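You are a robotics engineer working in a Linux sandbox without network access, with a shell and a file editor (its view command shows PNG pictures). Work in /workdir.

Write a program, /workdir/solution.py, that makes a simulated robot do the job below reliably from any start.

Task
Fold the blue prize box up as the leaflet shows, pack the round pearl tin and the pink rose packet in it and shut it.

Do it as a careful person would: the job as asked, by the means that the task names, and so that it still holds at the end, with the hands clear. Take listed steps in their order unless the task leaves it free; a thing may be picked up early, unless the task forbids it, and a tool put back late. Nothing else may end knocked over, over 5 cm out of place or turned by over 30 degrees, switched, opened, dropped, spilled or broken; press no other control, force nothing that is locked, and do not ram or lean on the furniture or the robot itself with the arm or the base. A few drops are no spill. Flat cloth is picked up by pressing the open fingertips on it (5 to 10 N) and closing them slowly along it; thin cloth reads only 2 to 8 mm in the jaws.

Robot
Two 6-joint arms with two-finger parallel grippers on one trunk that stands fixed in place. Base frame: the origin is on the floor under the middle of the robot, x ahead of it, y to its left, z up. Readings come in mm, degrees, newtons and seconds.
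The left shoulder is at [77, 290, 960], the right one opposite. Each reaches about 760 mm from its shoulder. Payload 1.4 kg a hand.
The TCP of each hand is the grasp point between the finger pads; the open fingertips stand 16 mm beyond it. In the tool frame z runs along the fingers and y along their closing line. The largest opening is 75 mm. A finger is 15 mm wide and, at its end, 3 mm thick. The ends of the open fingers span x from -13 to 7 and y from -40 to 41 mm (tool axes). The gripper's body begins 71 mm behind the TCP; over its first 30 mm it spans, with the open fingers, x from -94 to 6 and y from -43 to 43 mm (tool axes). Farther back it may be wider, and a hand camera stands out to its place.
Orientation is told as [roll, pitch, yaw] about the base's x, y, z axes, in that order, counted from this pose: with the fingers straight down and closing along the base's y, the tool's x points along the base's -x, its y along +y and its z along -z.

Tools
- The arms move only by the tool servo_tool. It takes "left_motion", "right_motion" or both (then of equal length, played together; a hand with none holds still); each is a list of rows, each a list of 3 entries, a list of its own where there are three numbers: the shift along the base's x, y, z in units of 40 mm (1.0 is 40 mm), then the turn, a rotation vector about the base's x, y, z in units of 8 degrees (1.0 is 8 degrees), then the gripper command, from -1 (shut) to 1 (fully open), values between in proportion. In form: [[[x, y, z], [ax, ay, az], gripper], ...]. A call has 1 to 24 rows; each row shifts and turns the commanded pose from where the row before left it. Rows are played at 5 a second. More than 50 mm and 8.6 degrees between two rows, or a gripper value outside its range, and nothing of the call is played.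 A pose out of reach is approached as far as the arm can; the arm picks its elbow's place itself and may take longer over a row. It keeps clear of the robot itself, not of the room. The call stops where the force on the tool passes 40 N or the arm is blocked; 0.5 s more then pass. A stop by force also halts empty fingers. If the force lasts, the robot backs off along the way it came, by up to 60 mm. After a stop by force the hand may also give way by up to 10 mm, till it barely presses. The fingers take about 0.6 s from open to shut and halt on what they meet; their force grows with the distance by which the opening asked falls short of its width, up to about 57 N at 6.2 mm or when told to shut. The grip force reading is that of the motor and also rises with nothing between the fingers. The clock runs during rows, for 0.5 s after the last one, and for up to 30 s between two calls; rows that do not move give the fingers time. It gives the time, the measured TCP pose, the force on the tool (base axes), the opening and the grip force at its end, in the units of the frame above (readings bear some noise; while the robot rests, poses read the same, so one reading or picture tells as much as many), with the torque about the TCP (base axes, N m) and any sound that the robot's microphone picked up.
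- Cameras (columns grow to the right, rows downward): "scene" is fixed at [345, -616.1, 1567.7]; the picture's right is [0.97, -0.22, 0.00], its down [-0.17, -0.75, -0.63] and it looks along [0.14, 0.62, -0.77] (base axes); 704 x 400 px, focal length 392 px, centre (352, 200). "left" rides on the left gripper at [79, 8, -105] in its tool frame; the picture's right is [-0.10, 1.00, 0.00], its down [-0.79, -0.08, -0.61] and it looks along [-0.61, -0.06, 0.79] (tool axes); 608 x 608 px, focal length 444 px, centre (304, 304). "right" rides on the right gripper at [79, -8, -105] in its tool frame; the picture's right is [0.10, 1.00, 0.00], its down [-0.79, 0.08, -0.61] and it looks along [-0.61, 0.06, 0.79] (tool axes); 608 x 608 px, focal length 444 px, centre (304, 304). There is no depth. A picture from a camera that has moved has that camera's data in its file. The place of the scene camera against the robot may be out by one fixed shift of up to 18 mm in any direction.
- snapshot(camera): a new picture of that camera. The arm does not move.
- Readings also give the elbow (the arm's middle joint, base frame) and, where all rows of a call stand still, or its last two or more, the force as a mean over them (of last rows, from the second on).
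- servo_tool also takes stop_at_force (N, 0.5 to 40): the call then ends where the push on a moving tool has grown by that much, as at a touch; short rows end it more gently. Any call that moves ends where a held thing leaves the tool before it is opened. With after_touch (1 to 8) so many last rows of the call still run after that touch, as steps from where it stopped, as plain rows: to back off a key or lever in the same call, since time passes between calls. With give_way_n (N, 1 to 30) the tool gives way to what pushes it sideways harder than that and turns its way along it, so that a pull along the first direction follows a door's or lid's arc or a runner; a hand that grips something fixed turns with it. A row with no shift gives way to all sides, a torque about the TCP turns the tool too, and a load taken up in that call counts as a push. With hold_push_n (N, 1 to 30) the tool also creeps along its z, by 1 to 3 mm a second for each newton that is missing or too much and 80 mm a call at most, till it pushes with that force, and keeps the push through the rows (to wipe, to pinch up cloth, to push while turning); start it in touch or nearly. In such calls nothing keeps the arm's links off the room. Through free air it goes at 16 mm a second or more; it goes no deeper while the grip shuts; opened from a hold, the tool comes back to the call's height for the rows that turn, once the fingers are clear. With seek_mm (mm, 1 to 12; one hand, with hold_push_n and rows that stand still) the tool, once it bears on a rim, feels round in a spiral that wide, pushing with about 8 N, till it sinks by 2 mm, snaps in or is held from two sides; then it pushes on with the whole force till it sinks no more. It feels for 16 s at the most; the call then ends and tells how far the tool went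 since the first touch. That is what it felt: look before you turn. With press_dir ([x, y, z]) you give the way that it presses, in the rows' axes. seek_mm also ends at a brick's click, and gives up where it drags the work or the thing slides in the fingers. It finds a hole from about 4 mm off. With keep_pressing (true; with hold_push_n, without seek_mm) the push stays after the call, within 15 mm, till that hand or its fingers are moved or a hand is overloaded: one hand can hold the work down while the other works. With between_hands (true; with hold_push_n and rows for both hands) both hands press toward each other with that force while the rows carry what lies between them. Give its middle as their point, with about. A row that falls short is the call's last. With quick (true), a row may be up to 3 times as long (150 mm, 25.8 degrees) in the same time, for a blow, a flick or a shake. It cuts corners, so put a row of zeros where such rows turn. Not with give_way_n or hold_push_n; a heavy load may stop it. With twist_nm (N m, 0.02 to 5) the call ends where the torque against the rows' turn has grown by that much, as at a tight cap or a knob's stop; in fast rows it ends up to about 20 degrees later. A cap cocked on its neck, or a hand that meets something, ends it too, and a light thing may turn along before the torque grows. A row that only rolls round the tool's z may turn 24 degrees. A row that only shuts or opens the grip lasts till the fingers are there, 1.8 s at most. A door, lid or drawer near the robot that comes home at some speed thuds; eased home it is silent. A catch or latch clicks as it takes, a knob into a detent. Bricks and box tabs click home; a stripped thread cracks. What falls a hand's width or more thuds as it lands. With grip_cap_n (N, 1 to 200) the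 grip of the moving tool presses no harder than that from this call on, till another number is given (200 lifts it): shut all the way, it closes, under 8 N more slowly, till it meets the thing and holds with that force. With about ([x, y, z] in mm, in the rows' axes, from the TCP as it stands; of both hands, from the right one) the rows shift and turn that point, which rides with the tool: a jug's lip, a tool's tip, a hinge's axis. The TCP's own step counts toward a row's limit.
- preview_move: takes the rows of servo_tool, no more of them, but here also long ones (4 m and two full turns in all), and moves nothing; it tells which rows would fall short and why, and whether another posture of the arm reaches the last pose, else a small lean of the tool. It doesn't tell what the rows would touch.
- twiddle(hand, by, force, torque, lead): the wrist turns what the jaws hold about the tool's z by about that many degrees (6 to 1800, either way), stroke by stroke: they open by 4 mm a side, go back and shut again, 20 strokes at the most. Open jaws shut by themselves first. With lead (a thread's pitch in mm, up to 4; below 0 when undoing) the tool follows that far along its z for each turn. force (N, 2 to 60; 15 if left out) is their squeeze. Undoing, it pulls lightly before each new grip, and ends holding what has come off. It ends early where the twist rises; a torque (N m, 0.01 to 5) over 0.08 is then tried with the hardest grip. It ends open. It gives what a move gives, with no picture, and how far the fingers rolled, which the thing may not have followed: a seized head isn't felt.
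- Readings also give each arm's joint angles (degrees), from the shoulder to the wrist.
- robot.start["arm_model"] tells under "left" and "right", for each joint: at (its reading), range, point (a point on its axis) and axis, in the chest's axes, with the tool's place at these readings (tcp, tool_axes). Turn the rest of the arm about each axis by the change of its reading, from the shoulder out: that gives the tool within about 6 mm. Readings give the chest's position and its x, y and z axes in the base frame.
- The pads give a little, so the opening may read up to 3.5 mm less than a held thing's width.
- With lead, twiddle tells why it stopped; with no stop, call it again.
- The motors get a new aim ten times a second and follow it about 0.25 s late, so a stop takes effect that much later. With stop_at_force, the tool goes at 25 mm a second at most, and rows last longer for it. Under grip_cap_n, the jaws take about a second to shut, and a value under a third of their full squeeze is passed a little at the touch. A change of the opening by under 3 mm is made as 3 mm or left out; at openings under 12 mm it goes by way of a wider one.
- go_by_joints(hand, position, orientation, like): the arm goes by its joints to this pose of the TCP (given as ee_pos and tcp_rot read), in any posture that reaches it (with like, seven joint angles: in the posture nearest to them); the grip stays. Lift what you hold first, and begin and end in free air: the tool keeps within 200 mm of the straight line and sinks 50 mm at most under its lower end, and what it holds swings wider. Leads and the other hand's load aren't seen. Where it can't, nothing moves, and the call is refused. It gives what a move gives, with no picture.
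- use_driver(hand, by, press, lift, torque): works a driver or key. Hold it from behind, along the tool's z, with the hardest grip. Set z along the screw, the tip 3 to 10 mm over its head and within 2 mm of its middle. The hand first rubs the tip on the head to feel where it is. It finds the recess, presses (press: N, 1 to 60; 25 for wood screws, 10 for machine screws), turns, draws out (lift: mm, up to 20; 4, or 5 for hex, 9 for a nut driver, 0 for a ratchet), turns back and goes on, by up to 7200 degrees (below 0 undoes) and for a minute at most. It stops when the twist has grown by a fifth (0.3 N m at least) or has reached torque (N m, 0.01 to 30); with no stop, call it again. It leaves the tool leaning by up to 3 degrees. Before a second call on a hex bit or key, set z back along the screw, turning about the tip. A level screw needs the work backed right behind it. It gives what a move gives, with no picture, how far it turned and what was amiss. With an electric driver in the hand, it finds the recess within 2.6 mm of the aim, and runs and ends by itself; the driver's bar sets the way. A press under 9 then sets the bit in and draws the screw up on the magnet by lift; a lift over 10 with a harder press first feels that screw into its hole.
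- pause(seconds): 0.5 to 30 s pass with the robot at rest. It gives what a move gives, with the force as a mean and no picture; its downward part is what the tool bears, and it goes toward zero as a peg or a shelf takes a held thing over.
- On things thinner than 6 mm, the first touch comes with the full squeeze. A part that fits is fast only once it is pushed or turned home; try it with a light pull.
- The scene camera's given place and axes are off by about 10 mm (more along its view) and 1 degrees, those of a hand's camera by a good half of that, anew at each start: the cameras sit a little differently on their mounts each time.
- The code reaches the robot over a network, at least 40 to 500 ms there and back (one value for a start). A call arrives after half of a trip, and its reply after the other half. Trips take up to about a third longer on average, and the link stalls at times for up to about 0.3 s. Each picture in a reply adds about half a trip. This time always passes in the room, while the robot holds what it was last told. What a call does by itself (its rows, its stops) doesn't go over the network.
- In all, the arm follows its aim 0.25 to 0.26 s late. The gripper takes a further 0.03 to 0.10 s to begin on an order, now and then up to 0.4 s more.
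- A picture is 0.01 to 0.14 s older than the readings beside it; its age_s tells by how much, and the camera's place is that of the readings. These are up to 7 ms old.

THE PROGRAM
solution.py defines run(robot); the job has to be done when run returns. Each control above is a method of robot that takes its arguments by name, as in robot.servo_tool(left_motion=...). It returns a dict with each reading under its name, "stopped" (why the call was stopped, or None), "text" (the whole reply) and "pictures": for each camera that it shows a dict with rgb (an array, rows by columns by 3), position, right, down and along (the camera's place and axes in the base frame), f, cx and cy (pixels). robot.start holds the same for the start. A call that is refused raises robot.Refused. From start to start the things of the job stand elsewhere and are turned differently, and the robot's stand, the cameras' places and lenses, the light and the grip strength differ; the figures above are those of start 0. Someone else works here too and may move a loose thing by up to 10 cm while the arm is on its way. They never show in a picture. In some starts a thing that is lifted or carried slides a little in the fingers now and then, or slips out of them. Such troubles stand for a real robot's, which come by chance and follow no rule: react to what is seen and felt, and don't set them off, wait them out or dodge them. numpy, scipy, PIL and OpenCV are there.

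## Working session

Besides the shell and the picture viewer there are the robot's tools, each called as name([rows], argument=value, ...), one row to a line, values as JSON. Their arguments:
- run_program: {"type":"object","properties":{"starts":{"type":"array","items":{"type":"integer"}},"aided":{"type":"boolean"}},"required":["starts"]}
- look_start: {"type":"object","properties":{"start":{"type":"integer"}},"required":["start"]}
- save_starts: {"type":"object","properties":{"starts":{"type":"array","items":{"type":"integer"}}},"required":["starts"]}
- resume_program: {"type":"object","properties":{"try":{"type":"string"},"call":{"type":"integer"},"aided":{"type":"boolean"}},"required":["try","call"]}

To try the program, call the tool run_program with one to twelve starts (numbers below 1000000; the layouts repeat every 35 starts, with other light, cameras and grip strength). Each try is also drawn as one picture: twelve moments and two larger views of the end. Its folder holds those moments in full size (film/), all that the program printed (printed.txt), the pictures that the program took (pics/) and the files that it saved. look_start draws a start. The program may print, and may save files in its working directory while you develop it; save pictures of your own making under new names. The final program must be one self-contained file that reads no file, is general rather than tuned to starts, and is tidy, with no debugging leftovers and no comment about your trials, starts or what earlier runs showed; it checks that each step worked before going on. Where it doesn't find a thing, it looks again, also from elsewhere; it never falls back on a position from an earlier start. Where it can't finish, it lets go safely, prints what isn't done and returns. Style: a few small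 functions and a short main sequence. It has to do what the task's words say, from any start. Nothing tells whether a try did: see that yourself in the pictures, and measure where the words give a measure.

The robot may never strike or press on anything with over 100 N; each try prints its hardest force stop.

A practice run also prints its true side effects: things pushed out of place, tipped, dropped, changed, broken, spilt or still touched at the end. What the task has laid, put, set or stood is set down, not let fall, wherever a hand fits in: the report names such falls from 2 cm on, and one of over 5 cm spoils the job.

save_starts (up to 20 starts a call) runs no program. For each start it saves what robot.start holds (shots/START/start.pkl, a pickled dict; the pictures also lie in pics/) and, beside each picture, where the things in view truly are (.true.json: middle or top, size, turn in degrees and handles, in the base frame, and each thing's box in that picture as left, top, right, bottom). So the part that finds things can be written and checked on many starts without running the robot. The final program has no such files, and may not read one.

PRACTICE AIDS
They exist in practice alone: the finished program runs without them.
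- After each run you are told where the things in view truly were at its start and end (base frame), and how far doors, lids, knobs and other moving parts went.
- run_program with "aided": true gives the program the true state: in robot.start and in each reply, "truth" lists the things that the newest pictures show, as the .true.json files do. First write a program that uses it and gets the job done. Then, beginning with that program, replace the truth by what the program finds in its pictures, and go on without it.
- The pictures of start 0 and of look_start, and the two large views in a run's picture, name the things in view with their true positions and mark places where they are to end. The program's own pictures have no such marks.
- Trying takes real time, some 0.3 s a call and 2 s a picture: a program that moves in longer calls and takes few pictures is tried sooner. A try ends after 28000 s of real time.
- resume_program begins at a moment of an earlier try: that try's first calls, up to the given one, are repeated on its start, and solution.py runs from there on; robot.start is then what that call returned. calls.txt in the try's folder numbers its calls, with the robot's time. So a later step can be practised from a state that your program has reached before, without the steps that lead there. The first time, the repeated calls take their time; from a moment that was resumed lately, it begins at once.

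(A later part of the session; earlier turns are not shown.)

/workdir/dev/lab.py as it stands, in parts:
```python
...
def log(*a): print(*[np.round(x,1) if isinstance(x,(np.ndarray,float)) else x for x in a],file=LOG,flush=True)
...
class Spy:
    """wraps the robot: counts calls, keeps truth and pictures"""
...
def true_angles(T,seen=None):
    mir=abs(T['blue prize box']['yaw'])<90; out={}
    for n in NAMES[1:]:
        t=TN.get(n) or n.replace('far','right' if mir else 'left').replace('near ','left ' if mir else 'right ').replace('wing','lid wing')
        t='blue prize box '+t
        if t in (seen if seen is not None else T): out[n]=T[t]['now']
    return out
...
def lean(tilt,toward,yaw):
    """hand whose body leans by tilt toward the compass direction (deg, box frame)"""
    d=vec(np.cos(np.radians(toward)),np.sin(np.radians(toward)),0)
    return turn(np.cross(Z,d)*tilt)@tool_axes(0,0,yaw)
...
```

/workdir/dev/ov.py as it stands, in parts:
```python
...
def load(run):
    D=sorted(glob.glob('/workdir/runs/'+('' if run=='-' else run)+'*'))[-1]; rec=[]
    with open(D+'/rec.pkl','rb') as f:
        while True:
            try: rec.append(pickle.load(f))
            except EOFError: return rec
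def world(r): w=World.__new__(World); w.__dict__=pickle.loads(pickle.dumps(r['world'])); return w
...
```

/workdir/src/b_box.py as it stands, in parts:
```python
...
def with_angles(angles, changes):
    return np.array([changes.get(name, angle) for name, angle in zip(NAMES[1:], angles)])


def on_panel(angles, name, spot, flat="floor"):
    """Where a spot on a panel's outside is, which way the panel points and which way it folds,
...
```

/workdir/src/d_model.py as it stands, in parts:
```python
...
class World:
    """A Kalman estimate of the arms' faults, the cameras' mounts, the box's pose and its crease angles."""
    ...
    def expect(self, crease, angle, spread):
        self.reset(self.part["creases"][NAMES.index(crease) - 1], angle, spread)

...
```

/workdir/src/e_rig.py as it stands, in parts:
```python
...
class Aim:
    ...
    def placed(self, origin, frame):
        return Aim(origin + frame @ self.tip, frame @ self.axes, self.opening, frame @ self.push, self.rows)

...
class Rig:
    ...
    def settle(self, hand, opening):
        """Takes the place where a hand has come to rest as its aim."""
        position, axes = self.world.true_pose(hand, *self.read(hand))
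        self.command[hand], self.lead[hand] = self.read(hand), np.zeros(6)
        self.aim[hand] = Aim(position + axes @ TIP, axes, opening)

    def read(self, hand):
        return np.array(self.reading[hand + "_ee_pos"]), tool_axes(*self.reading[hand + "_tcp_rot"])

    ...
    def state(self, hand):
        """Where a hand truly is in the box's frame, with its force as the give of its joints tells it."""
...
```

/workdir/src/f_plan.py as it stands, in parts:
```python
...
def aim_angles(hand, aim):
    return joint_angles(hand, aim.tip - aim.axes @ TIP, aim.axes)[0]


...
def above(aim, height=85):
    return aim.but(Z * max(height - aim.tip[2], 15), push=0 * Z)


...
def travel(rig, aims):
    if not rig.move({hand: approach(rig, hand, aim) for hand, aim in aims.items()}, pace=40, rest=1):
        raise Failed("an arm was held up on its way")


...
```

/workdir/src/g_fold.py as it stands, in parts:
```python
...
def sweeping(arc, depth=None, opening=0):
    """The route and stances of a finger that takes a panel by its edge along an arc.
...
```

```bash
cd /workdir && cat src/g_fold.py dev/steps.py dev/core.py dev/lab.py dev/L
```

```text
# ---------------------------------------------------------------- folding

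SIDEWAYS = (0, 10, -10, 20, -20, 30, -30)
ROLES = (("left", "right"), ("right", "left"))


def leaning_on(axes, edge, depth, ahead, opening=0):
    """Where the fingertips are when the hindmost finger touches an edge ahead of it, depth mm up from its end."""
    thickness = 2.2 + 0.22 * depth
    faces = (opening / 2 + vec(0, thickness)) * -np.sign(axes[:, 1] @ ahead) if opening else (-thickness, thickness)
    corners = np.array(list(product((-4.5 - depth, 4.5), faces, [-depth]))) @ axes.T
    corner = corners[np.argmax(corners @ (ahead - 0.1 * Z))]
    return edge - ahead * (corner @ ahead) - Z * corner[2]


def pressing(spot, hand, push):
    """The route and stances of a hand that holds the card down."""
    def route(axes):
        return [Aim((*spot, CARD + 3), axes), Aim((*spot, CARD), axes, push=push)]
    return route, stances(-HANDS[hand] * Y, (20, 0, 10, 30, 40), (0, 15, -15, 30, -30), range(0, 360, 30))


def clamping(spot, hand, push):
    """The route and stances of a hand that holds a side wall upright."""
    def route(axes):
        place = Aim((*spot, 20), axes, 40)
        return [place, place.but(opening=0, rows=5), place.but(opening=0, push=push)]
    return route, stances(-HANDS[hand] * Y, (20, 10, 30, 40), [5 * HANDS[hand] * -np.sign(spot[0])], (0, 180))


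def sweeping(arc, depth=None, opening=0):
    """The route and stances of a finger that takes a panel by its edge along an arc.
    With no depth to get under it, the edge is lifted off the table by friction alone."""
    depth = np.clip(arc[0][0][2], 0, 11) if depth is None else depth
    ahead, clearance = -unit(arc[0][1] * (1, 1, 0)), arc[0][0][2] - depth
    bearing = -3 * Z * (abs(clearance) < 1)

    def route(axes):
        path, back = [], max(np.degrees(np.arcsin(axes[:, 2] @ ahead)), 0)
        for edge, out, fold_way, push, rows in arc:
            progress = np.clip((1 + out @ ahead) * 1.5, 0, 1)
            hand, gap = turn(np.cross(Z, ahead) * back * progress) @ axes, opening * (1 - 0.6 * progress)
            by_face = leaning_on(hand, edge, depth, ahead, gap)
            by_end = leaning_on(hand, edge - 11 * out, 0, ahead, gap)
            if by_face @ ahead < by_end @ ahead:
                path.append(Aim(by_face, hand, gap, push, rows, fold_way))
            else:
                path.append(Aim(by_end, hand, gap, 1.3 * push, rows, fold_way))
        seat, end = path[0], path[-1].but(-15 * fold_way, push=0 * Z, rows=3)
        return [seat.but(8 * Z - 11 * ahead, push=0 * Z), seat.but(-9 * ahead, push=bearing, rows=3),
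                seat.but(push=seat.push + bearing, rows=4)] + path[1:] + [end, end.but(20 * (Z - ahead), rows=2)]
    if opening:
        least = np.degrees(np.arcsin(np.clip((CARD + 3 - clearance) / opening, -0.2, 1)))
        return route, stances(ahead, least + vec(5, 0, 12), SIDEWAYS, (90, -90))
    return route, stances(ahead, (8, 0, 16), SIDEWAYS, (90, -90)) + stances(ahead, (0, 10, -10), SIDEWAYS, [0])


def swinging(arc, hand):
    """The route and stances of a finger that swings an upright ear round by its top edge."""
    def route(axes):
        path = []
        for edge, out, fold_way, push, rows in arc:
            tip = leaning_on(axes, edge, 14, unit(fold_way * (1, 1, 0))) + out * (axes @ vec(7, 0, 14) @ out)
            path.append(Aim(tip, axes, 0, push, rows, fold_way))
        return [path[0].but(-14 * path[0].way, push=0 * Z)] * 3 + path[1:] + [path[-1].but(25 * Z - 15 * fold_way, push=0 * Z)]
    return route, stances(-HANDS[hand] * Y, (15, 0, 30), (0, 15, -15), range(0, 360, 30))


def rolling(arc):
    """The route and stances of a hand that raises the front wall, rolls the inner wall over it and pinches them."""
    def route(axes):
        path = sweeping(arc, 13, 0)[0](axes)[:-2]
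        path[-3:] = [aim.but(25 * Y, opening=50, rows=aim.rows, way=aim.way) for aim in path[-3:]]
        return path + [Aim((0, 65, 30), axes, 38, (0, -1, -5), 5, -Z), Aim((0, 71, 19), axes, 25, (0, -3, -3), 4, -Z),
                       Aim((0, 78, 16), axes, 6, (0, -4, -1), 4), Aim((0, 78, 16), axes, 6, (0, -4, -1), 10, -Y),
                       Aim((0, 74, 18), axes, 45, rows=4), Aim((0, 74, 70), axes, 45)]
    return route, stances(-Y, [0], SIDEWAYS[:5], (90, -90))


def fold_job(world, roles, stroke, panel, spot, steps, held, hold, flat="floor", holding=pressing):
    """A job in which one hand moves a spot on a panel's edge while the other holds down the panel named flat.
    A step gives the crease angles, the force along the fold, the force into the edge and its number of rows."""
    shapes, arc = [with_angles(world["creases"], step[0]) for step in steps], []
    for angles, (_, lift, press, rows) in zip(shapes, steps):
        edge, out, fold_way = on_panel(angles, panel, spot, flat)
        arc.append((edge, out, fold_way, lift * fold_way - press * out, rows))
    moving = [name for name, row in zip(NAMES, CARRIED_BY - CARRIED_BY[NAMES.index(flat)])
              if np.any(row * np.ptp(shapes, axis=0))]
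    against = -0.7 * np.mean([step[3] for step in arc], axis=0) * (1, 1, 0)
    return {roles[0]: (*stroke(arc), raised_card(shapes[0], flat, moving)),
            roles[1]: (*holding(held, roles[1], against - hold * Z),
                       np.concatenate([raised_card(angles, flat, PANELS[panel][:holding is clamping]) for angles in shapes]))}


def slide_box(rig, shift, yaw):
    """Drags the card over the table under two fingers."""
    def dragging(hand, spot):
        def route(axes):
            ends = [turn(Z * yaw * share) @ spot + shift * share for share in (0, 0.5, 1)]
            pull = 2.8 * unit(ends[2] - ends[0]) - 5 * Z
            return ([Aim(spot + 4 * Z, axes), Aim(spot, axes, push=-5 * Z)] + [Aim(end, axes, push=pull) for end in ends]
                    + [Aim(ends[2], axes)])
        return route, pressing(spot, hand, None)[1], raised_card(rig.world["creases"])
    paths = plan(rig, {"left": dragging("left", vec(20, 25, 2)), "right": dragging("right", vec(20, -250, 2))})
    rig.move(paths, pace=15)
    rig.world.state[rig.world.part["box"]] += (*(rig.world.box()[1] @ shift), 0, 0, yaw)
    rig.world.box_may_have_moved(5 + 0.15 * np.linalg.norm(shift), 2 + 0.15 * abs(yaw))


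from lab import *
ENDS={'near':-1,'far':1}
def tilt(g,where,depth=None):
    flip=ENDS[where]; n=where+' side'; o=('near' if flip>0 else 'far')+' side'; w=g.world; a0=w.angle(n); b=w.angle(o)
    st=[({n:a0},0,6,3)]+[({n:a,o:b+e},T,6,r) for a,e,T,r in((a0+3,1,.5,3),(14,4,1.3,3),(28,4,1.3,3),(42,5,1.5,3),(42,5,1.5,15),(30,3,.8,3),(18,1,.4,3))]
    return plan(g,*[fold_job(w,r,partial(sweeping,depth=depth,opening=op),o,(-flip*139.4,30*HANDS[r[0]]),st,(105*flip,15*HANDS[r[1]]),12,n) for r in ROLES for op in ((0,75) if b>6 else (0,))])
def sweep(g,where,depth=None,ops=(0,75)):
    flip=ENDS[where]; n=where+' side'; w=g.world; a0=w.angle(n)
    st=[({n:a},T,N,3) for a,T,N in[(a0,0,5),(a0+15,3.8,6),((a0+70)/2,3.8,5),(55,3.8,4),(72,3.8,2),(90,3.5,0),(110,3.3,0),(133,3.3,0)]]+[({n:133},3.3,0,30)]
    return plan(g,*[fold_job(w,r,partial(sweeping,depth=depth,opening=op),n,(flip*139.4,40*HANDS[r[0]]),st,(0,20*HANDS[r[1]]),16) for r in ROLES for op in ops])
def ear(g,n,top=142):
    w=g.world; a0=w.angle(n); flip=ENDS[n.split()[0]]; sy=PANELS[n][1][1]; r=ROLES[int(sy<0)]
    sd=PANELS[n][0]; st=[({n:a0},0,0,3)]+[({n:a,sd:85},1.5,0,3) for a in np.linspace(a0,top,6)[1:]]+[({n:top,sd:85},1.3,0,20)]
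    return plan(g,fold_job(w,r,partial(swinging,hand=r[0]),n,(flip*137.5,sy*117),st,(flip*93.5,-sy*50),6,holding=clamping))
def pry_front(g):
    w=g.world; a0=w.angle('front')
    st=[({'front':a0},0,6,3)]+[({'front':a,'rim':e,'inner':e},T,6,3) for a,e,T in((a0+3,1,.7),(13,6,2.4),(28,6,2.4),(42,6,2.2))]
    return plan(g,fold_job(w,ROLES[0],sweeping,'inner',(0,182.4),st,(0,0),16))
def roll(g):
    w=g.world; a0=w.angle('front')
    st=[({'front':a0},0,3,3)]+[({'front':a,'rim':b,'inner':c},T,N,r) for a,b,c,T,N,r in((45,5,5,2,3,3),(68,5,5,2,1,3),(90,6,6,2.3,0,3),(90,25,10,4.5,0,6),(90,52,10,4.2,0,4),(90,80,10,4.2,0,4))]
    return plan(g,fold_job(w,ROLES[0],rolling,'inner',(0,182.4),st,(0,-55),14))
def do(g,P,name=None):
    ok=follow(g,told(P)); park(g,*HANDS); g.picture('scene'); tlook(g,'left','right'); show(g)
    if not ok: raise Abort
    if name: save(g,name)
import glob,pickle
HOOK=[]
def DEBUG(*a):
    for f in HOOK: f(*a)
for _f in sorted(glob.glob('/workdir/src/[a-y]_*.py')): exec(compile(open(_f).read(),_f,'exec'))
np.set_printoptions(suppress=True,linewidth=200)
def overlay(w,cam,pic,gain=1.3):
    im=cv2.convertScaleAbs(pic['rgb'],alpha=gain); v=w.box_view(cam,pic)
    T,S=fold(w['creases'])[:2]; P=np.einsum('nij,nj->ni',T[EDGE_PANEL],EDGE_POINT)+S[EDGE_PANEL]; u=v.pixels(P[1::6]); u=u[v.holds(u)].astype(int); im[u[:,1],u[:,0]]=(255,255,0)
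    for p in card_outline(pic)[0].astype(int): im[p[1],p[0]]=(0,255,0)
    u=expected_outline(v,w['creases'])[1]; u=u[v.holds(u)].astype(int); im[u[:,1],u[:,0]]=(255,0,0)
    return im if cam=='scene' else im[::-1,::-1].copy()
from core import *
import copy
LOG=open('log.txt','w')
def log(*a): print(*[np.round(x,1) if isinstance(x,(np.ndarray,float)) else x for x in a],file=LOG,flush=True)
TN={'front':'front wall','rim':'wall top','inner':'inner wall','back':'back wall','lid':'lid','flap':'lid flap'}
SH={n:''.join(w[0] for w in n.split()).upper() if ' ' in n else n for n in NAMES}
class Spy:
    """wraps the robot: counts calls, keeps truth and pictures"""
    def __init__(s,robot): s.r=robot; s.start=robot.start; s.Refused=robot.Refused; s.n=0; s.T={}; s.rec=[]; s.note(robot.start); s.rig=None
    def note(s,r):
        for t in r.get('truth',[]): s.T[t['name']]=t
        s.seen={t['name'] for t in r.get('truth',[])}
    def __getattr__(s,name):
        def call(**k):
            r=getattr(s.r,name)(**k); s.n+=1; s.note(r)
            if name=='snapshot':
                with open('rec.pkl','ab') as f: pickle.dump(dict(cam=k['camera'],n=s.n,pic=r['pictures'][k['camera']],truth=dict(s.T),seen=s.seen,world=copy.deepcopy(s.rig.world.__dict__),reading={k:v for k,v in s.rig.reading.items() if k not in('pictures','truth')}),f)
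            elif name=='preview_move':
                if 'fall short' in r['text']: log('   ?',r['text'].replace(' hand would fall short','').replace('the arm would meet ','').split('; short')[0][:90])
            else:
                extra=[l.replace('out of reach, approached as far as the arm can','OOR') for l in r['text'].split('\n') if not any(l.startswith(x) for x in('stops so far','time_s','left_','right_','chest','left joints','right joints'))]
                if extra: log('   !',s.n,extra)
            return r
        return call
def true_angles(T,seen=None):
    mir=abs(T['blue prize box']['yaw'])<90; out={}
    for n in NAMES[1:]:
        t=TN.get(n) or n.replace('far','right' if mir else 'left').replace('near ','left ' if mir else 'right ').replace('wing','lid wing')
        t='blue prize box '+t
        if t in (seen if seen is not None else T): out[n]=T[t]['now']
    return out
def true_box(T):
    b=T['blue prize box']; mir=abs(b['yaw'])<90
    return vec(b['centre'][0],-b['centre'][1],-b['yaw']) if mir else vec(b['centre'][0],b['centre'][1],b['yaw']%360-180)
LAST={}
def show(rig,hand=None,tag=''):
    spy=rig.robot
    while not isinstance(spy,Spy): spy=spy.robot
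    a=[spy.n,tag]
    for h in ([hand] if isinstance(hand,str) else hand or []):
        st=rig.state(h); a+=[h[0]+'(%.0f,%.0f,%.0f)'%tuple(st.tip),'F(%.0f,%.0f,%.0f)'%tuple(st.push)]+(['o',st.opening] if abs(st.opening-rig.aim[h].opening)>2 else [])
    if 'blue prize box' in spy.T:
        b=spy.T['blue prize box']; now={SH[k]:v for k,v in true_angles(spy.T).items()}; now.update(zip(('x','y','yaw'),true_box(spy.T)),tilt=b['tilt'])
            if abs(v-(LAST.get(k,0) if hand else 0))>1.6: a.append(f'{k}={v:.0f}'); LAST[k]=v
    log(*a)
def sync(rig):
    """box pose and creases from truth"""
    spy=rig.robot; rig.world.state[rig.world.part['box'][[0,1,5]]]=true_box(spy.T)+rig.bias
    for k,v in true_angles(spy.T).items(): rig.world.expect(k,v,.3)
def save(rig,name):
    pickle.dump(dict(world=rig.world.__dict__,T=rig.robot.T,**{k:v for k,v in rig.__dict__.items() if k not in('robot','reading','world')}),open(name+'.pkl','wb')); log('SAVED',name,'call',rig.robot.n)
def begin(robot,path=None,n=0):
    spy=Spy(robot)
    if path:
        d=pickle.load(open(path,'rb')); rig=Rig.__new__(Rig); rig.world=World.__new__(World); rig.world.__dict__=d.pop('world'); spy.T={**d.pop('T'),**spy.T}; rig.__dict__.update(d); rig.robot=spy; rig.reading=robot.start; spy.rig=rig; spy.n=n; rig.__dict__.setdefault('obstacles',np.zeros((1,3)))
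        for a in rig.aim.values(): a.rows=1; a.way=None
        return rig
    rig=Rig(spy); spy.rig=rig; w=rig.world; t=true_box(spy.T); w.state[w.part['box']]=(t[0],t[1],750,0,0,t[2])
    views={'left':[((-20,170,150),(-10,5,-40)),((30,110,110),(-25,10,10)),((-60,150,80),(0,-5,-80)),((-60,110,90),(-10,10,0))],
           'right':[((-20,-170,150),(10,5,40)),((30,-120,110),(25,10,-10)),((-60,-150,80),(0,-5,80)),((-60,-130,90),(10,10,0))]}
    for k in range(4):
        P={}
        for h in HANDS:
            a=Aim(views[h][k][0],tool_axes(*views[h][k][1]),75).placed(*w.box())
            while reach_margin(h,a.tip-a.axes@TIP,a.axes)<8: a.tip+=5*unit((arm_root(h)-a.tip)*(1,1,0))
            P[h]=[rig.in_box(a)]
        rig.move(P,rest=2)
        for h in HANDS:
            pic=rig.picture(h)
            if k<2: w.see_fingers(h,pic,75)
            s=w.see_box(h,pic)
            if s<.7: log('share',h,k,s)
    rig.bias=w['box'][[0,1,5]]-t; log('bias',rig.bias)
    save(rig,'cal'); return rig
class Abort(Exception): pass
def lean(tilt,toward,yaw):
    """hand whose body leans by tilt toward the compass direction (deg, box frame)"""
    d=vec(np.cos(np.radians(toward)),np.sin(np.radians(toward)),0)
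    return turn(np.cross(Z,d)*tilt)@tool_axes(0,0,yaw)
def G(rig,hand,*path,tag='',**k):
    ok=rig.go(hand,*path,**k); show(rig,hand,tag)
    if not ok and not rig.reading['stopped']: raise Abort()
    return ok
def guarded(f):
    def run(robot):
        try: f(robot)
        except (Abort,Failed) as e: log('ABORT',e)
    return run
def rpy(R):
    z=-R[:,2]; return f"lean({np.degrees(np.arcsin(z[0])):.0f},{np.degrees(np.arcsin(z[1])):.0f}) yaw {np.degrees(np.arctan2(-R[1,0],-R[0,0])):.0f}"
def told(paths): log('plan',*[h[0]+' '+rpy(p[0].axes) for h,p in paths.items()]); return paths
def tlook(g,*cams,shift=2,yaw=.7):
    for c in cams:
        pic=g.picture(c)
        for k,v in true_angles(g.robot.T).items(): g.world.expect(k,v,.3)
        if c==cams[0]: g.world.box_may_have_moved(shift,yaw)
        s=g.world.see_box(c,pic)
        if s<.7: log('share',c,s)
    log('look',g.robot.n,g.world['box'][[0,1,5]]-true_box(g.robot.T))
def told(paths): log('plan',*[h[0]+' '+rpy(p[5].axes) for h,p in paths.items()]); return paths
def stepwise(g,paths,hand,every=2,first=6,**k):
    """plays a plan in pieces, logging after each"""
    n=len(paths[hand]); cuts=[0]+list(range(first,n,every))+[n]
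    for a,b in zip(cuts,cuts[1:]):
        ok=g.move({h:p[a:b] for h,p in paths.items()},**k); show(g,hand,str(b-4))
        if not ok: raise Abort()
HOOK.append(show)
#!/bin/bash
cd /workdir; cat $(ls -d runs/* | tail -1)/log.txt | sed 's/unseen.*//; s/\.0,/,/g; s/  */ /g' | sed 's/err \[[^]]*\]//' | cut -c1-260
```

```bash
cd /workdir && cat dev/dry.py dev/ov.py; ls runs; ls runs/035_start15 runs/035_start15/film; ls pics; cat shots/15/pics/*scene*.true.json | head -c 6000
```

```text
from steps import *
import lab,time
lab.LOG=__import__('sys').stdout
START=pickle.load(open('/workdir/shots/15/start.pkl','rb'))
class Dummy: start=START
def dry(x,y,yaw,**ang):
    g=Rig(Dummy()); w=g.world; w.state[w.part['box']]=(x,y,750,0,0,yaw); g.objection=lambda p:''
    inv={v:k for k,v in SH.items()}
    for k,v in ang.items(): w.expect(inv[k],v,.3)
    for h in HANDS: g.aim[h]=parked(g,h)
    return g
def diag(rig,*jobs):
    out=[]
    for job in jobs:
        L=[options(rig,h,*job[h]) for h in job]; s=' '.join(f'{h[0]}:{len(l)}' for h,l in zip(job,L))
        if len(L)==2 and all(L):
            C=sorted(product(*L),key=lambda c:c[0][0]+c[1][0])[:2500]; G=np.array([gap_between(c[0][2][::3],c[1][2][::3]) for c in C]); s+=f' maxgap {G.max():.0f}'
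            for c,gp in zip(C,G):
                if gp>45: s+=f' cost {c[0][0]+c[1][0]:.1f} '+' | '.join(rpy(o[1][0].axes).replace('lean','').replace(' yaw ','') for o in c); break
        elif all(L): s+=' '+rpy(L[0][0][1][0].axes)
        out.append(s)
    return ' || '.join(out)
def why(rig,hand,route,choices,card,top=2):
    box=rig.world.box(); tree=cKDTree(np.r_[card@box[1].T+box[0],rig.obstacles]); R=[]
    for c,axes in choices:
        path=route(axes); aims=[a.placed(*box) for a in path+[above(path[0])]]; aims+=by_joints(hand,aims[-1],parked(rig,hand),9)[:5]; M={}
        def put(k,v,i): M[k]=min(M.get(k,(99,0)),(round(v),i))
        for i,a in enumerate(aims):
            q=aim_angles(hand,a); p=q+give_per_newton(hand,q)@a.push; b=arm_balls(hand,q,a.opening)
            for j in range(6): put(f'q{j+1}',min(min(q[j],p[j])-JOINT_MIN[j],JOINT_MAX[j]-max(q[j],p[j])),i)
            put('body',body_gap(hand,b),i); put('card',2*np.min(tree.query(b[:,:3])[0]-b[:,3]),i); put('table',np.min((b[:,2]-b[:,3])[b[:,3]>11])-760,i)
            if a.push.any(): put('cbody',body_gap(hand,arm_balls(hand,p,a.opening))+2,i); put('lead',(MOST_LEAD-np.linalg.norm(joint_lines(hand,p)[2][0]+a.axes@TIP-a.tip))/2,i)
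        R.append((sorted((v,k) for k,v in M.items())[:3],rpy(axes)))
    for r in sorted(R,reverse=True)[:top]: print('   ',hand,r[1],' '.join(f'{k}={v[0]}@{v[1]}' for v,k in r[0]))
def explain(rig,*jobs):
    for job in jobs:
        for h in job:
            if len(options(rig,h,*job[h]))<3: why(rig,h,*job[h])
    return diag(rig,*jobs)
# usage: ov.py run|- cols scale mode(raw|ov|fit) n1 n2 ...
import sys
from core import *
def load(run):
    D=sorted(glob.glob('/workdir/runs/'+('' if run=='-' else run)+'*'))[-1]; rec=[]
    with open(D+'/rec.pkl','rb') as f:
        while True:
            try: rec.append(pickle.load(f))
            except EOFError: return rec
def world(r): w=World.__new__(World); w.__dict__=pickle.loads(pickle.dumps(r['world'])); return w
def montage(ims,cols,sc,out='/workdir/pics/a.png'):
    ims=[cv2.resize(i,None,fx=sc,fy=sc,interpolation=cv2.INTER_AREA if sc<1 else cv2.INTER_CUBIC) for i in ims]; H=max(i.shape[0] for i in ims);W=max(i.shape[1] for i in ims)
    M=np.zeros((H*((len(ims)+cols-1)//cols),W*min(cols,len(ims)),3),'u1')
    for k,i in enumerate(ims): M[k//cols*H:k//cols*H+i.shape[0],k%cols*W:k%cols*W+i.shape[1]]=i
    cv2.imwrite(out,M[...,::-1])
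if __name__=='__main__':
    rec=load(sys.argv[1]); ns=[int(a) for a in sys.argv[5:]]; ims=[]
    for r in rec:
        if ns and r['n'] not in ns: continue
        w=world(r)
        if sys.argv[4]=='fit': print(r['n'],w.see_box(r['cam'],r['pic']),w['creases'].round())
        im=overlay(w,r['cam'],r['pic']) if sys.argv[4]!='raw' else cv2.convertScaleAbs(r['pic']['rgb'] if r['cam']=='scene' else r['pic']['rgb'][::-1,::-1],alpha=1.4)
        cv2.putText(im,f"{r['n']} {r['cam']}",(3,22),0,.8,(255,255,0),2); ims.append(im)
    montage(ims,int(sys.argv[2]),float(sys.argv[3]))
003_start0
004_start33
005_start33
006_start5
007_start10
008_start15
009_start15
010_start15
011_start15
012_start15
013_start15
014_start15
015_start15
016_start15
017_start15
018_start15
019_start15
020_start15
021_start15
022_start15
023_start15
024_start15
025_start15
026_start15
027_start15
028_start15
029_start15
030_start15
031_start15
032_start15
033_start15
034_start15
035_start15
036_start15
runs/035_start15:
calls.txt
film
film.png
log.txt
pics
printed.txt
rec.pkl
solution.py

runs/035_start15/film:
00_179s.png
01_189s.png
02_205s.png
03_217s.png
04_233s.png
05_246s.png
06_259s.png
07_273s.png
08_288s.png
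09_288s.png
10_307s.png
11_308s.png
a.png
b.png
m0.png
m1.png
m2.png
rect.png
z.png
{"time_s": 0.0, "things": [{"name": "blue prize box", "centre": [461.0, -76.0, 751.0], "size": [183.0, 163.0, 3.0], "yaw": -175.0, "tilt": 0, "foot_top_z": [750.0, 753.0], "box": [308, 209, 385, 278]}, {"name": "round pearl tin", "centre": [360.0, 229.0, 760.0], "size": [50.0, 50.0, 20.0], "yaw": 10.0, "tilt": 0, "foot_top_z": [750.0, 769.0], "box": [329, 349, 352, 374]}, {"name": "blue prize box inside", "top": [461.0, -78.0, 753.0], "size": [156.0, 126.0], "yaw": -175.0}, {"name": "pink rose packet", "centre": [588.0, -475.0, 760.0], "size": [90.0, 45.0, 20.0], "yaw": -86.0, "tilt": 0, "foot_top_z": [750.0, 770.0], "box": [353, 112, 376, 139]}, {"name": "blue prize box right back ear", "centre": [355.0, -191.0, 751.0], "handles": [[361.0, -211.0, 751.0]], "moves": "turns", "axis": [-1.0, -0.09, 0.0], "pivot": [352.0, -164.0, 751.0], "now": 0.0, "shut_open": [90.0, 0.0]}, {"name": "blue prize box right front ear", "centre": [337.0, 21.0, 751.0], "handles": [[339.0, 44.0, 751.0]], "moves": "turns", "axis": [1.0, 0.09, 0.0], "pivot": [338.0, -8.0, 751.0], "now": -0.0, "shut_open": [90.0, 0.0], "box": [372, 277, 396, 302]}, {"name": "blue prize box right lid wing", "centre": [375.0, -294.0, 751.0], "handles": [[362.0, -306.0, 751.0]], "moves": "turns", "axis": [-0.09, 1.0, 0.0], "pivot": [393.0, -289.0, 751.0], "now": 0.0, "shut_open": [90.0, 0.0]}, {"name": "blue prize box right side", "centre": [346.0, -86.0, 751.0], "moves": "turns", "axis": [-0.09, 1.0, 0.0], "pivot": [370.0, -84.0, 751.0], "now": 0.0, "shut_open": [90.0, 0.0], "box": [378, 254, 397, 281]}, {"name": "blue prize box back wall", "centre": [470.0, -181.0, 751.0], "moves": "turns", "axis": [-1.0, -0.09, 0.0], "pivot": [468.0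, -157.0, 751.0], "now": -0.0, "shut_open": [90.0, 0.0], "box": [329, 195, 376, 219]}, {"name": "blue prize box lid", "centre": [479.0, -281.0, 751.0], "moves": "turns", "axis": [-1.0, -0.09, 0.0], "pivot": [473.0, -205.0, 751.0], "now": 0.0, "shut_open": [90.0, 0.0], "box": [336, 156, 391, 205]}, {"name": "blue prize box wall top", "centre": [449.0, 57.0, 751.0], "moves": "turns", "axis": [1.0, 0.09, 0.0], "pivot": [450.0, 53.0, 751.0], "now": -0.0, "shut_open": [90.0, 0.0], "box": [301, 275, 370, 296]}, {"name": "blue prize box inner wall", "centre": [447.0, 84.0, 751.0], "handles": [[446.0, 99.0, 751.0]], "moves": "turns", "axis": [1.0, 0.09, 0.0], "pivot": [449.0, 60.0, 751.0], "now": 0.0, "shut_open": [90.0, 0.0], "box": [296, 277, 370, 313]}, {"name": "blue prize box front wall", "centre": [452.0, 30.0, 751.0], "moves": "turns", "axis": [1.0, 0.09, 0.0], "pivot": [454.0, 5.0, 751.0], "now": -0.0, "shut_open": [90.0, 0.0], "box": [300, 258, 377, 295]}, {"name": "blue prize box lid flap", "centre": [488.0, -377.0, 751.0], "handles": [[489.0, -389.0, 751.0]], "moves": "turns", "axis": [-1.0, -0.09, 0.0], "pivot": [486.0, -357.0, 751.0], "now": 0.0, "shut_open": [90.0, 0.0], "box": [355, 148, 396, 166]}, {"name": "blue prize box left back ear", "centre": [585.0, -170.0, 751.0], "handles": [[578.0, -192.0, 751.0]], "moves": "turns", "axis": [-1.0, -0.09, 0.0], "pivot": [584.0, -143.0, 751.0], "now": 0.0, "shut_open": [90.0, 0.0], "box": [313, 191, 334, 210]}, {"name": "blue prize box left lid wing", "centre": [585.0, -275.0, 751.0], "handles": [[599.0, -285.0, 751.0]], "moves": "turns", "axis": [0.09, -1.0, 0.0], "pivot": [566.0, -274.0, 751.0], "now": 0.0, "shut_open": [90.0, 0.0], "box": [329, 158, 352, 194]}]}
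```

View /workdir/start0/pics/000_scene.png

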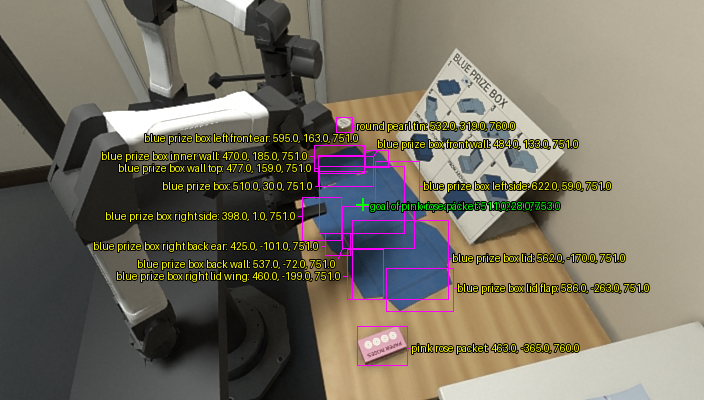

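View /workdir/pics/rect.png

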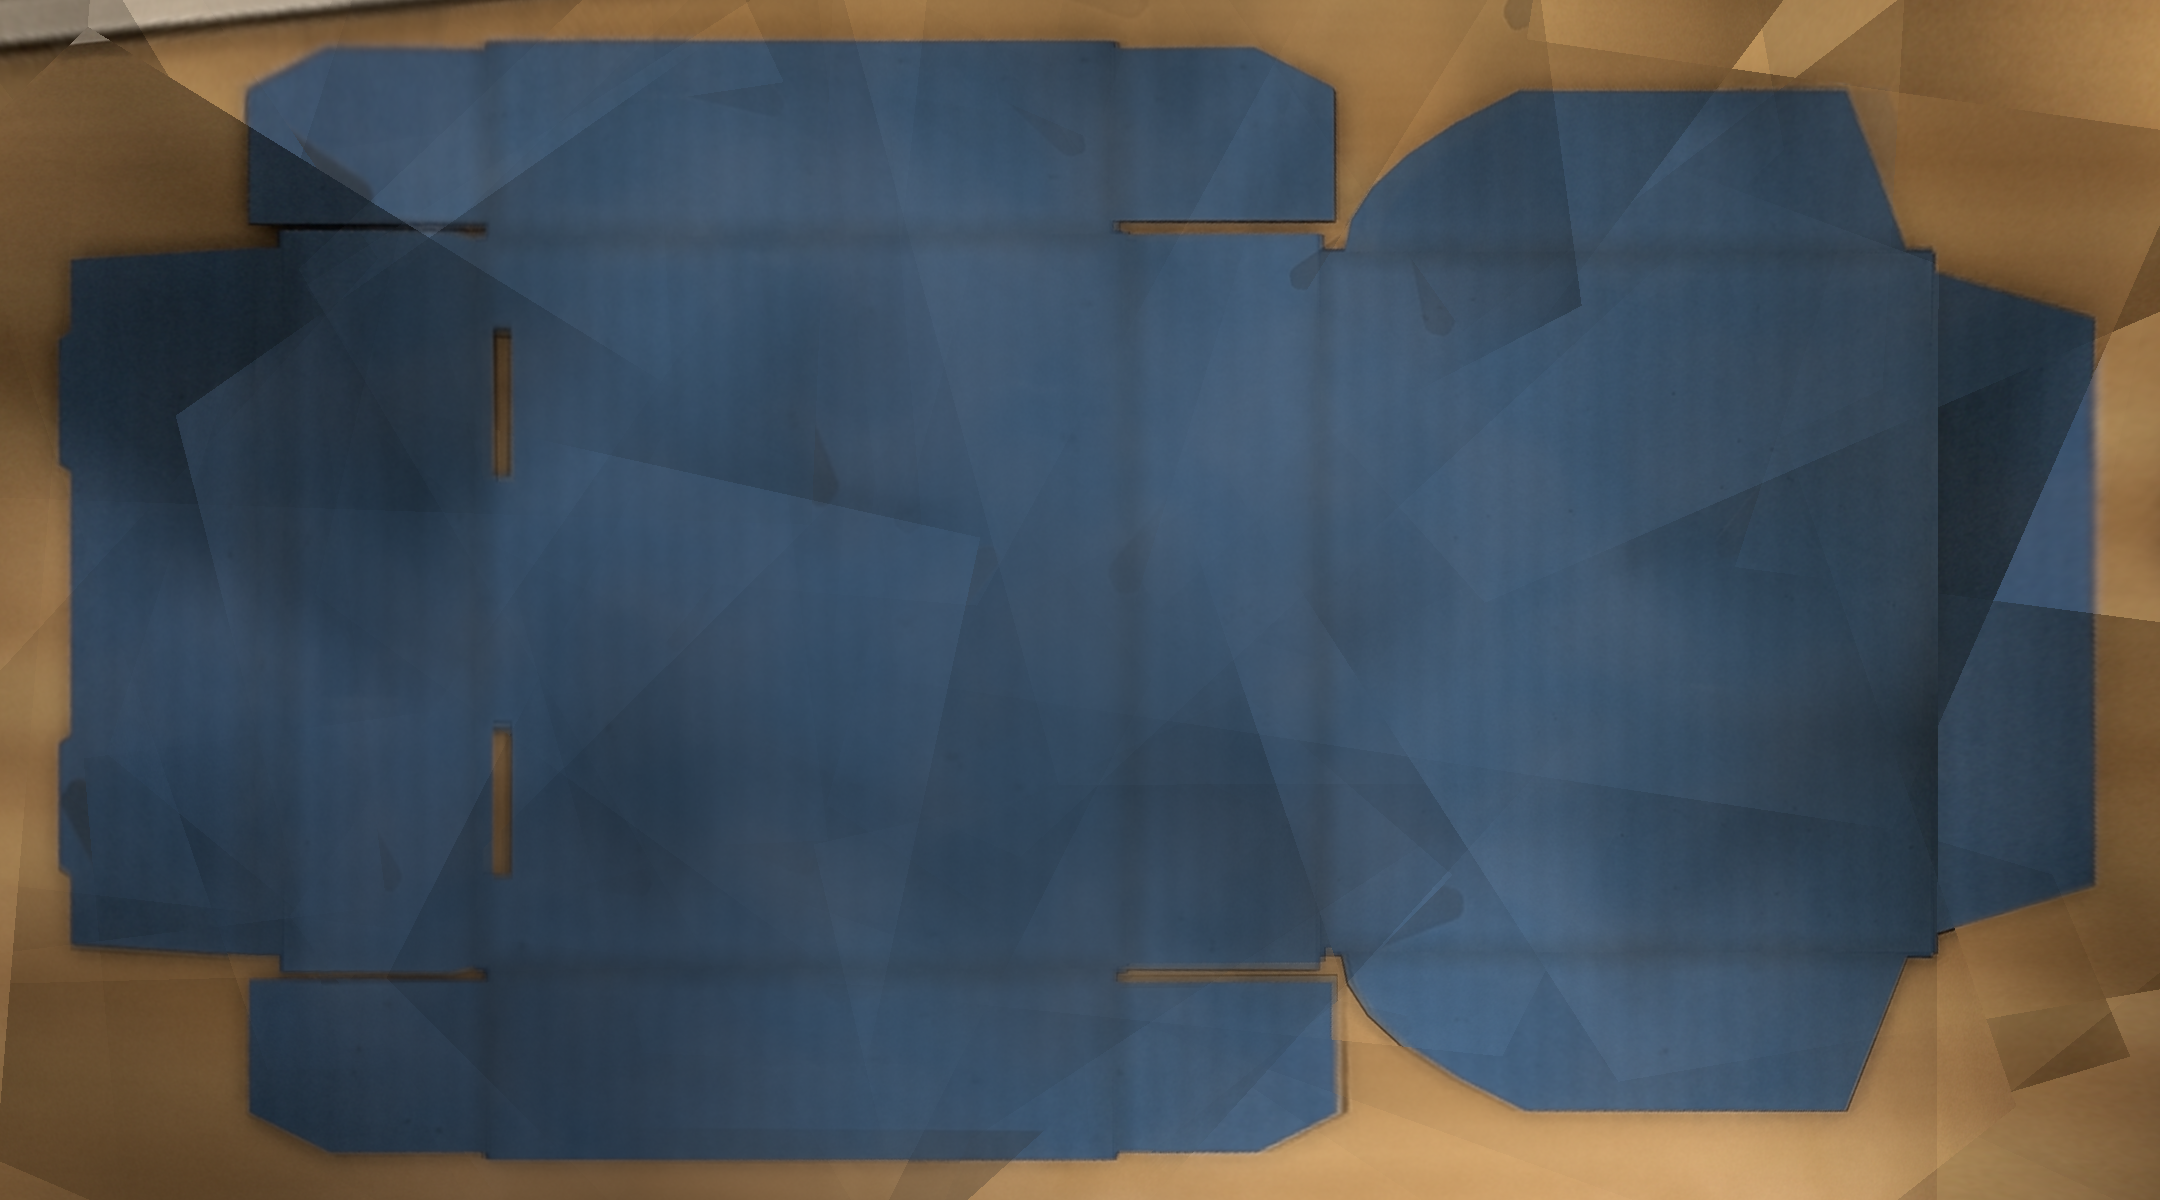

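View /workdir/runs/035_start15/film/08_288s.png

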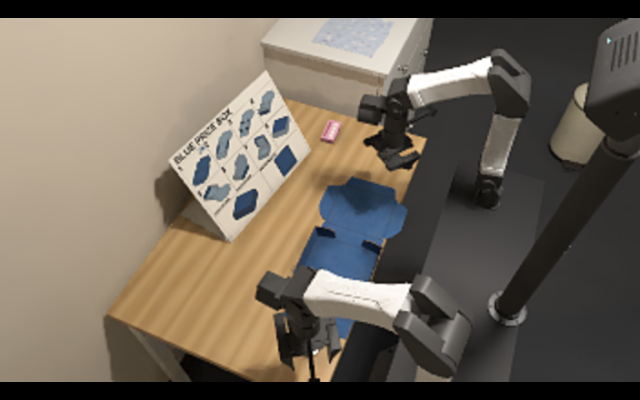

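```bash
cd /workdir && cat runs/035_start15/solution.py; cat runs/035_start15/log.txt | cut -c1-200 | tail -30; echo; cat runs/036_start15/log.txt | cut -c1-200; tail -3 runs/035_start15/calls.txt
```

```text
import sys; sys.path.insert(0,'/workdir/dev')
from steps import *
@guarded
def run(robot):
    g=begin(robot,'/workdir/runs/033_start15/a.pkl',93); w=g.world
    for n in('near front ear','far front ear','near back ear','far back ear'): do(g,ear(g,n))
    do(g,pry_front(g),'a'); do(g,roll(g),'b')
115 12 x-0.3 lag0 l(50,55,83) F(-0,-0,0) FFE=87 y=-12
look 119 [-6.4  3.5 -0. ]
119  FS=83 FFE=87 NS=82 NFE=83 x=387 y=-12 yaw=3
plan r lean(-0,-15) yaw -29 l lean(-5,20) yaw -90
122 4 x0.0 lag-5 r(-91,-106,38) F(1,-0,-1) NS=86 NBE=29
123 5 x-0.5 lag-2 r(-77,-94,40) F(1,0,-0) NBE=54 y=-10
124 6 x-0.8 lag3 r(-72,-87,34) F(1,1,-1) NBE=72
125 7 x-0.5 lag0 r(-67,-71,34) F(0,2,-0) NBE=114
126 8 x-0.5 lag-2 r(-68,-47,35) F(-1,0,1) NBE=146
127 9 x-0.6 lag-1 r(-66,-46,34) F(-0,-0,1)
128 12 x-0.7 lag0 r(-55,-57,86) F(0,0,0) NS=81 NBE=84 x=385
look 132 [-7.2  3.6  0.1]
132  FS=83 FFE=87 NS=81 NFE=83 NBE=84 x=385 y=-10 yaw=4
plan r lean(-0,-15) yaw -59 l lean(5,20) yaw -90
135 4 x0.0 lag-6 r(83,-103,32) F(-1,-1,1) FS=85 FBE=19 x=380 y=-5 yaw=1
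136 5 x-0.6 lag-0 r(71,-98,35) F(-1,0,1) FBE=44
137 6 x-0.6 lag-1 r(55,-85,34) F(-0,1,1) FBE=82
138 7 x-0.7 lag-3 r(58,-64,37) F(0,1,0) FBE=120
139 8 x-0.9 lag-1 r(64,-43,35) F(0,0,0) FBE=148
140 9 x-1.1 lag1 r(61,-43,35) F(0,0,1) FBE=145
141 12 x-1.0 lag0 r(52,-54,85) F(0,0,-0) FS=83 FBE=84 x=378
look 145 [-6.9  3.   0.1]
145  FS=83 FFE=87 FBE=84 NS=81 NFE=83 NBE=84 x=378 y=-5 yaw=2
   ? left: row 11 (row 11: the other arm
plan l lean(-0,8) yaw 0 r lean(-0,-20) yaw 28
149 4 x0.0 lag1 l(-1,183,6) F(0,-6,1) front=2
150 5 x0.1 lag-19 l(9,149,38) F(-0,-1,1) front=0
look 156 [-7.6  3.6  0.1]
156  FS=83 FFE=87 FBE=84 NS=80 NFE=83 NBE=84 x=377 y=-4 yaw=2
ABORT 

cam0 z0=1.6 slip@7 rest 0.9
cam-8 z0=1.2 slip@7 rest 0.8
out0 z0=-0.3 slip@7 rest 0.5
out8 z0=-0.1 slip@7 rest 0.5
out-8 z0=-0.1 slip@7 rest 0.5
diag z0=0.4 slip@7 rest 0.5
inner z0=3.6 slip@7 rest 0.5
154 307.0 s snapshot
155 307.4 s snapshot
156 307.8 s snapshot
```

```bash
cd /workdir && cat >> dev/lab.py <<'EOF'
def records(run):
    D=sorted(glob.glob('/workdir/runs/'+('' if run=='-' else run)+'*'))[-1]
    with open(D+'/rec.pkl','rb') as f:
        while True:
            try: yield pickle.load(f)
            except EOFError: return
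def resume(robot,run,n):
    """rebuilds the rig from the picture record of call n"""
    r=[r for r in records(run) if r['n']==n][0]; spy=Spy(robot); rig=Rig.__new__(Rig); rig.world=World.__new__(World); rig.world.__dict__=r['world']
    spy.T={**r['truth'],**spy.T}; rig.robot=spy; rig.reading=r['reading']; spy.rig=rig; spy.n=n
    rig.command,rig.aim,rig.lead,rig.obstacles={},{},{},np.zeros((1,3)); rig.__dict__.update(r.get('rig',{}))
    if not rig.aim:
        for h in HANDS: rig.settle(h,75)
    return rig
EOF
python3 - <<'EOF'
import re
s=open('/workdir/dev/lab.py').read()
s=s.replace("world=copy.deepcopy(s.rig.world.__dict__),","world=copy.deepcopy(s.rig.world.__dict__),rig={k:v for k,v in s.rig.__dict__.items() if k not in('robot','reading','world')},")
open('/workdir/dev/lab.py','w').write(s)
EOF
cat > solution.py <<'EOF'
import sys; sys.path.insert(0,'/workdir/dev')
from steps import *
@guarded
def run(robot):
    g=resume(robot,'035',145); w=g.world
    RR=lean(20,-90,28); travel(g,{'right':Aim((0,-10,85),RR)}); g.go('right',Aim((0,-10,5),RR),Aim((0,-10,2),RR,push=(0,3,-18)))
    for name,R,op in(('cam0',lean(0,90,90),0),('cam-8',lean(-8,90,90),0),('out0',lean(0,90,0),0),('out8',lean(8,90,0),0),('out20',lean(20,90,0),0),('inner',lean(5,90,0),75),('wedge',lean(35,90,-90),0)):
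        res=[]
        for N in(9,7,5,4,3):
            arc=[]; w.expect('front',0,1)
            for a,e,T,n in((0,0,0,max(N,6)),(2,1,.7,max(N,4)),(7,3,1.6,N)):
                edge,out,f=on_panel(with_angles(w['creases'],{'front':a,'rim':e,'inner':e}),'inner',(0,182.4)); arc.append((edge,out,f,T*f-n*out,3))
            P=sweeping(arc,0,op)[0](R)
            q=aim_angles('left',P[0].placed(*w.box()))
            if np.any(q<JOINT_MIN+2) or np.any(q>JOINT_MAX-2): res.append('oor'); break
            travel(g,{'left':above(P[0],30)})
            if not g.go('left',*P[:3]): raise Abort
            s0=g.state('left').tip; g.go('left',*P[3:5],rest=3); st=g.state('left'); A=true_angles(g.robot.T)
            e,out,f=on_panel(with_angles(w['creases'],A),'inner',(0,182.4)); ok=st.tip[1]>P[4].tip[1]-9
            res.append('N%d s0=%.0f,%.1f '%(N,*s0[1:])+('f%.0f,%.0f,%.0f dz%.1f T%.1f/N%.1f'%(A['front'],A['rim'],A['inner'],st.tip[2]-s0[2]-e[2],st.push@f,-st.push@out) if ok else 'slip'))
            g.go('left',P[4].but(20*Y,push=0*Z))
            if not ok: break
        log(name,' | '.join(res),'rest',true_angles(g.robot.T)['front'])
EOF
```

```text
(no output)
```

resume_program(try="035_start15", call=145, aided=true)

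```text
start 15: the program ran to its end; ended at 478 s after 91 calls; force stops 0; side effects: prize box is still touched; picture: runs/037_start15/film.png
truly, at the start (base frame, mm): blue prize box middle [461.0, -76.0, 751.0], turned -175.0 degrees; round pearl tin middle [360.0, 229.0, 760.0], turned 10.0 degrees; blue prize box inside top [461.0, -78.0, 753.0], turned -175.0 degrees; pink rose packet middle [588.0, -475.0, 760.0], turned -86.0 degrees; blue prize box right back ear middle [355.0, -191.0, 751.0], turned to 0.0 degrees (shut 90.0, open 0.0); blue prize box right front ear middle [337.0, 21.0, 751.0], turned to -0.0 degrees (shut 90.0, open 0.0); blue prize box right lid wing middle [375.0, -294.0, 751.0], turned to 0.0 degrees (shut 90.0, open 0.0); blue prize box right side middle [346.0, -86.0, 751.0], turned to 0.0 degrees (shut 90.0, open 0.0); blue prize box back wall middle [470.0, -181.0, 751.0], turned to -0.0 degrees (shut 90.0, open 0.0); blue prize box lid middle [479.0, -281.0, 751.0], turned to 0.0 degrees (shut 90.0, open 0.0); blue prize box wall top middle [449.0, 57.0, 751.0], turned to -0.0 degrees (shut 90.0, open 0.0); blue prize box inner wall middle [447.0, 84.0, 751.0], turned to 0.0 degrees (shut 90.0, open 0.0); blue prize box front wall middle [452.0, 30.0, 751.0], turned to -0.0 degrees (shut 90.0, open 0.0); blue prize box lid flap middle [488.0, -377.0, 751.0], turned to 0.0 degrees (shut 90.0, open 0.0); blue prize box left back ear middle [585.0, -170.0, 751.0], turned to 0.0 degrees (shut 90.0, open 0.0); blue prize box left lid wing middle [585.0, -275.0, 751.0], turned to 0.0 degrees (shut 90.0, open 0.0)
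truly, at the end (base frame, mm): blue prize box middle [377.0, -5.0, 751.0], turned -179.0 degrees; round pearl tin middle [358.0, 239.0, 760.0], turned 13.0 degrees; blue prize box inside top [377.0, -7.0, 753.0], turned -179.0 degrees; pink rose packet middle [588.0, -475.0, 760.0], turned -86.0 degrees; blue prize box inner wall middle [374.0, 155.0, 752.0], turned to 0.0 degrees (shut 90.0, open 0.0); blue prize box wall top middle [375.0, 128.0, 752.0], turned to -0.0 degrees (shut 90.0, open 0.0); blue prize box back wall middle [379.0, -111.0, 752.0], turned to 0.2 degrees (shut 90.0, open 0.0); blue prize box right back ear middle [310.0, -87.0, 780.0], turned to 83.7 degrees (shut 90.0, open 0.0); blue prize box left back ear middle [447.0, -85.0, 778.0], turned to 83.8 degrees (shut 90.0, open 0.0); blue prize box right side middle [282.0, -7.0, 775.0], turned to 80.4 degrees (shut 90.0, open 0.0); blue prize box left side middle [472.0, -3.0, 775.0], turned to 83.1 degrees (shut 90.0, open 0.0); blue prize box front wall middle [375.0, 101.0, 751.0], turned to -0.0 degrees (shut 90.0, open 0.0); blue prize box left front ear middle [441.0, 76.0, 779.0], turned to 86.5 degrees (shut 90.0, open 0.0); blue prize box right front ear middle [308.0, 81.0, 780.0], turned to 72.7 degrees (shut 90.0, open 0.0); blue prize box lid middle [381.0, -211.0, 752.0], turned to -0.2 degrees (shut 90.0, open 0.0); blue prize box right lid wing middle [276.0, -216.0, 752.0], turned to 0.2 degrees (shut 90.0, open 0.0)
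truly, parts that move: blue prize box right back ear turns from 90 (shut) to 0 (open) degrees: 0 at the start, -0.7 to 146.3 on the way, 83.7 at the end; blue prize box right front ear turns from 90 (shut) to 0 (open) degrees: -0 at the start, -0 to 72.7 on the way, 72.7 at the end; blue prize box right lid wing turns from 90 (shut) to 0 (open) degrees: 0 at the start, 0 to 0.3 on the way, 0.2 at the end; blue prize box right side turns from 90 (shut) to 0 (open) degrees: 0 at the start, 0 to 85.9 on the way, 80.4 at the end; blue prize box back wall turns from 90 (shut) to 0 (open) degrees: -0 at the start, -0.1 to 0.3 on the way, 0.2 at the end; blue prize box lid turns from 90 (shut) to 0 (open) degrees: 0 at the start, -0.3 to 0.1 on the way, -0.2 at the end; blue prize box wall top turns from 90 (shut) to 0 (open) degrees: -0 at the start, -0.1 to 6 on the way, -0 at the end; blue prize box inner wall turns from 90 (shut) to 0 (open) degrees: 0 at the start, 0 to 5.4 on the way, 0 at the end
```

```bash
cd /workdir && bash dev/L
```

```text
cam0 N9 s0=147,11.0 slip rest 0.0
cam-8 N9 s0=186,2.9 f5,5,5 dz-0.2 T-0.4/N9.4 | N7 s0=186,1.7 f6,4,4 dz0.3 T-0.4/N7.3 | N5 s0=186,1.3 f7,5,4 dz-0.3 T-0.8/N5.5 | N4 s0=186,1.7 slip rest -0.0
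out0 N9 s0=184,0.3 f6,6,5 dz-0.6 T0.7/N9.1 | N7 s0=183,0.7 f6,5,5 dz0.3 T0.3/N7.1 | N5 s0=183,0.2 f8,5,4 dz-0.0 T0.1/N5.1 | N4 s0=183,0.2 f8,5,4 dz0.3 T-0.7/N4.4 | N3 s0=183,0.2 slip rest -0.0
out8 N9 s0=184,0.2 f7,5,5 dz-0.9 T0.4/N9.5 | N7 s0=184,0.2 f7,5,4 dz-0.1 T0.2/N7.6 | N5 s0=183,0.8 f7,4,4 dz-0.9 T0.3/N5.4 | N4 s0=184,0.6 f7,4,4 dz-0.4 T0.3/N4.4 | N3 s0=183,0.1 f0,1,1 dz22.1 T-2.3/N2.4 rest 0.1
out20 N9 s0=183,0.6 slip rest 0.4
inner N9 s0=143,4.5 f7,6,5 dz-2.6 T1.4/N8.9 | N7 s0=143,4.6 f7,5,4 dz-1.6 T1.1/N7.1 | N5 s0=144,3.7 f8,5,4 dz-0.9 T0.9/N5.2 | N4 s0=144,4.0 f8,4,4 dz-0.9 T0.7/N4.1 | N3 s0=143,4.0 f8,4,4 dz-0.6 T0.4/N3.4 rest 0.0
wedge N9 s0=181,3.1 slip rest -0.0
```

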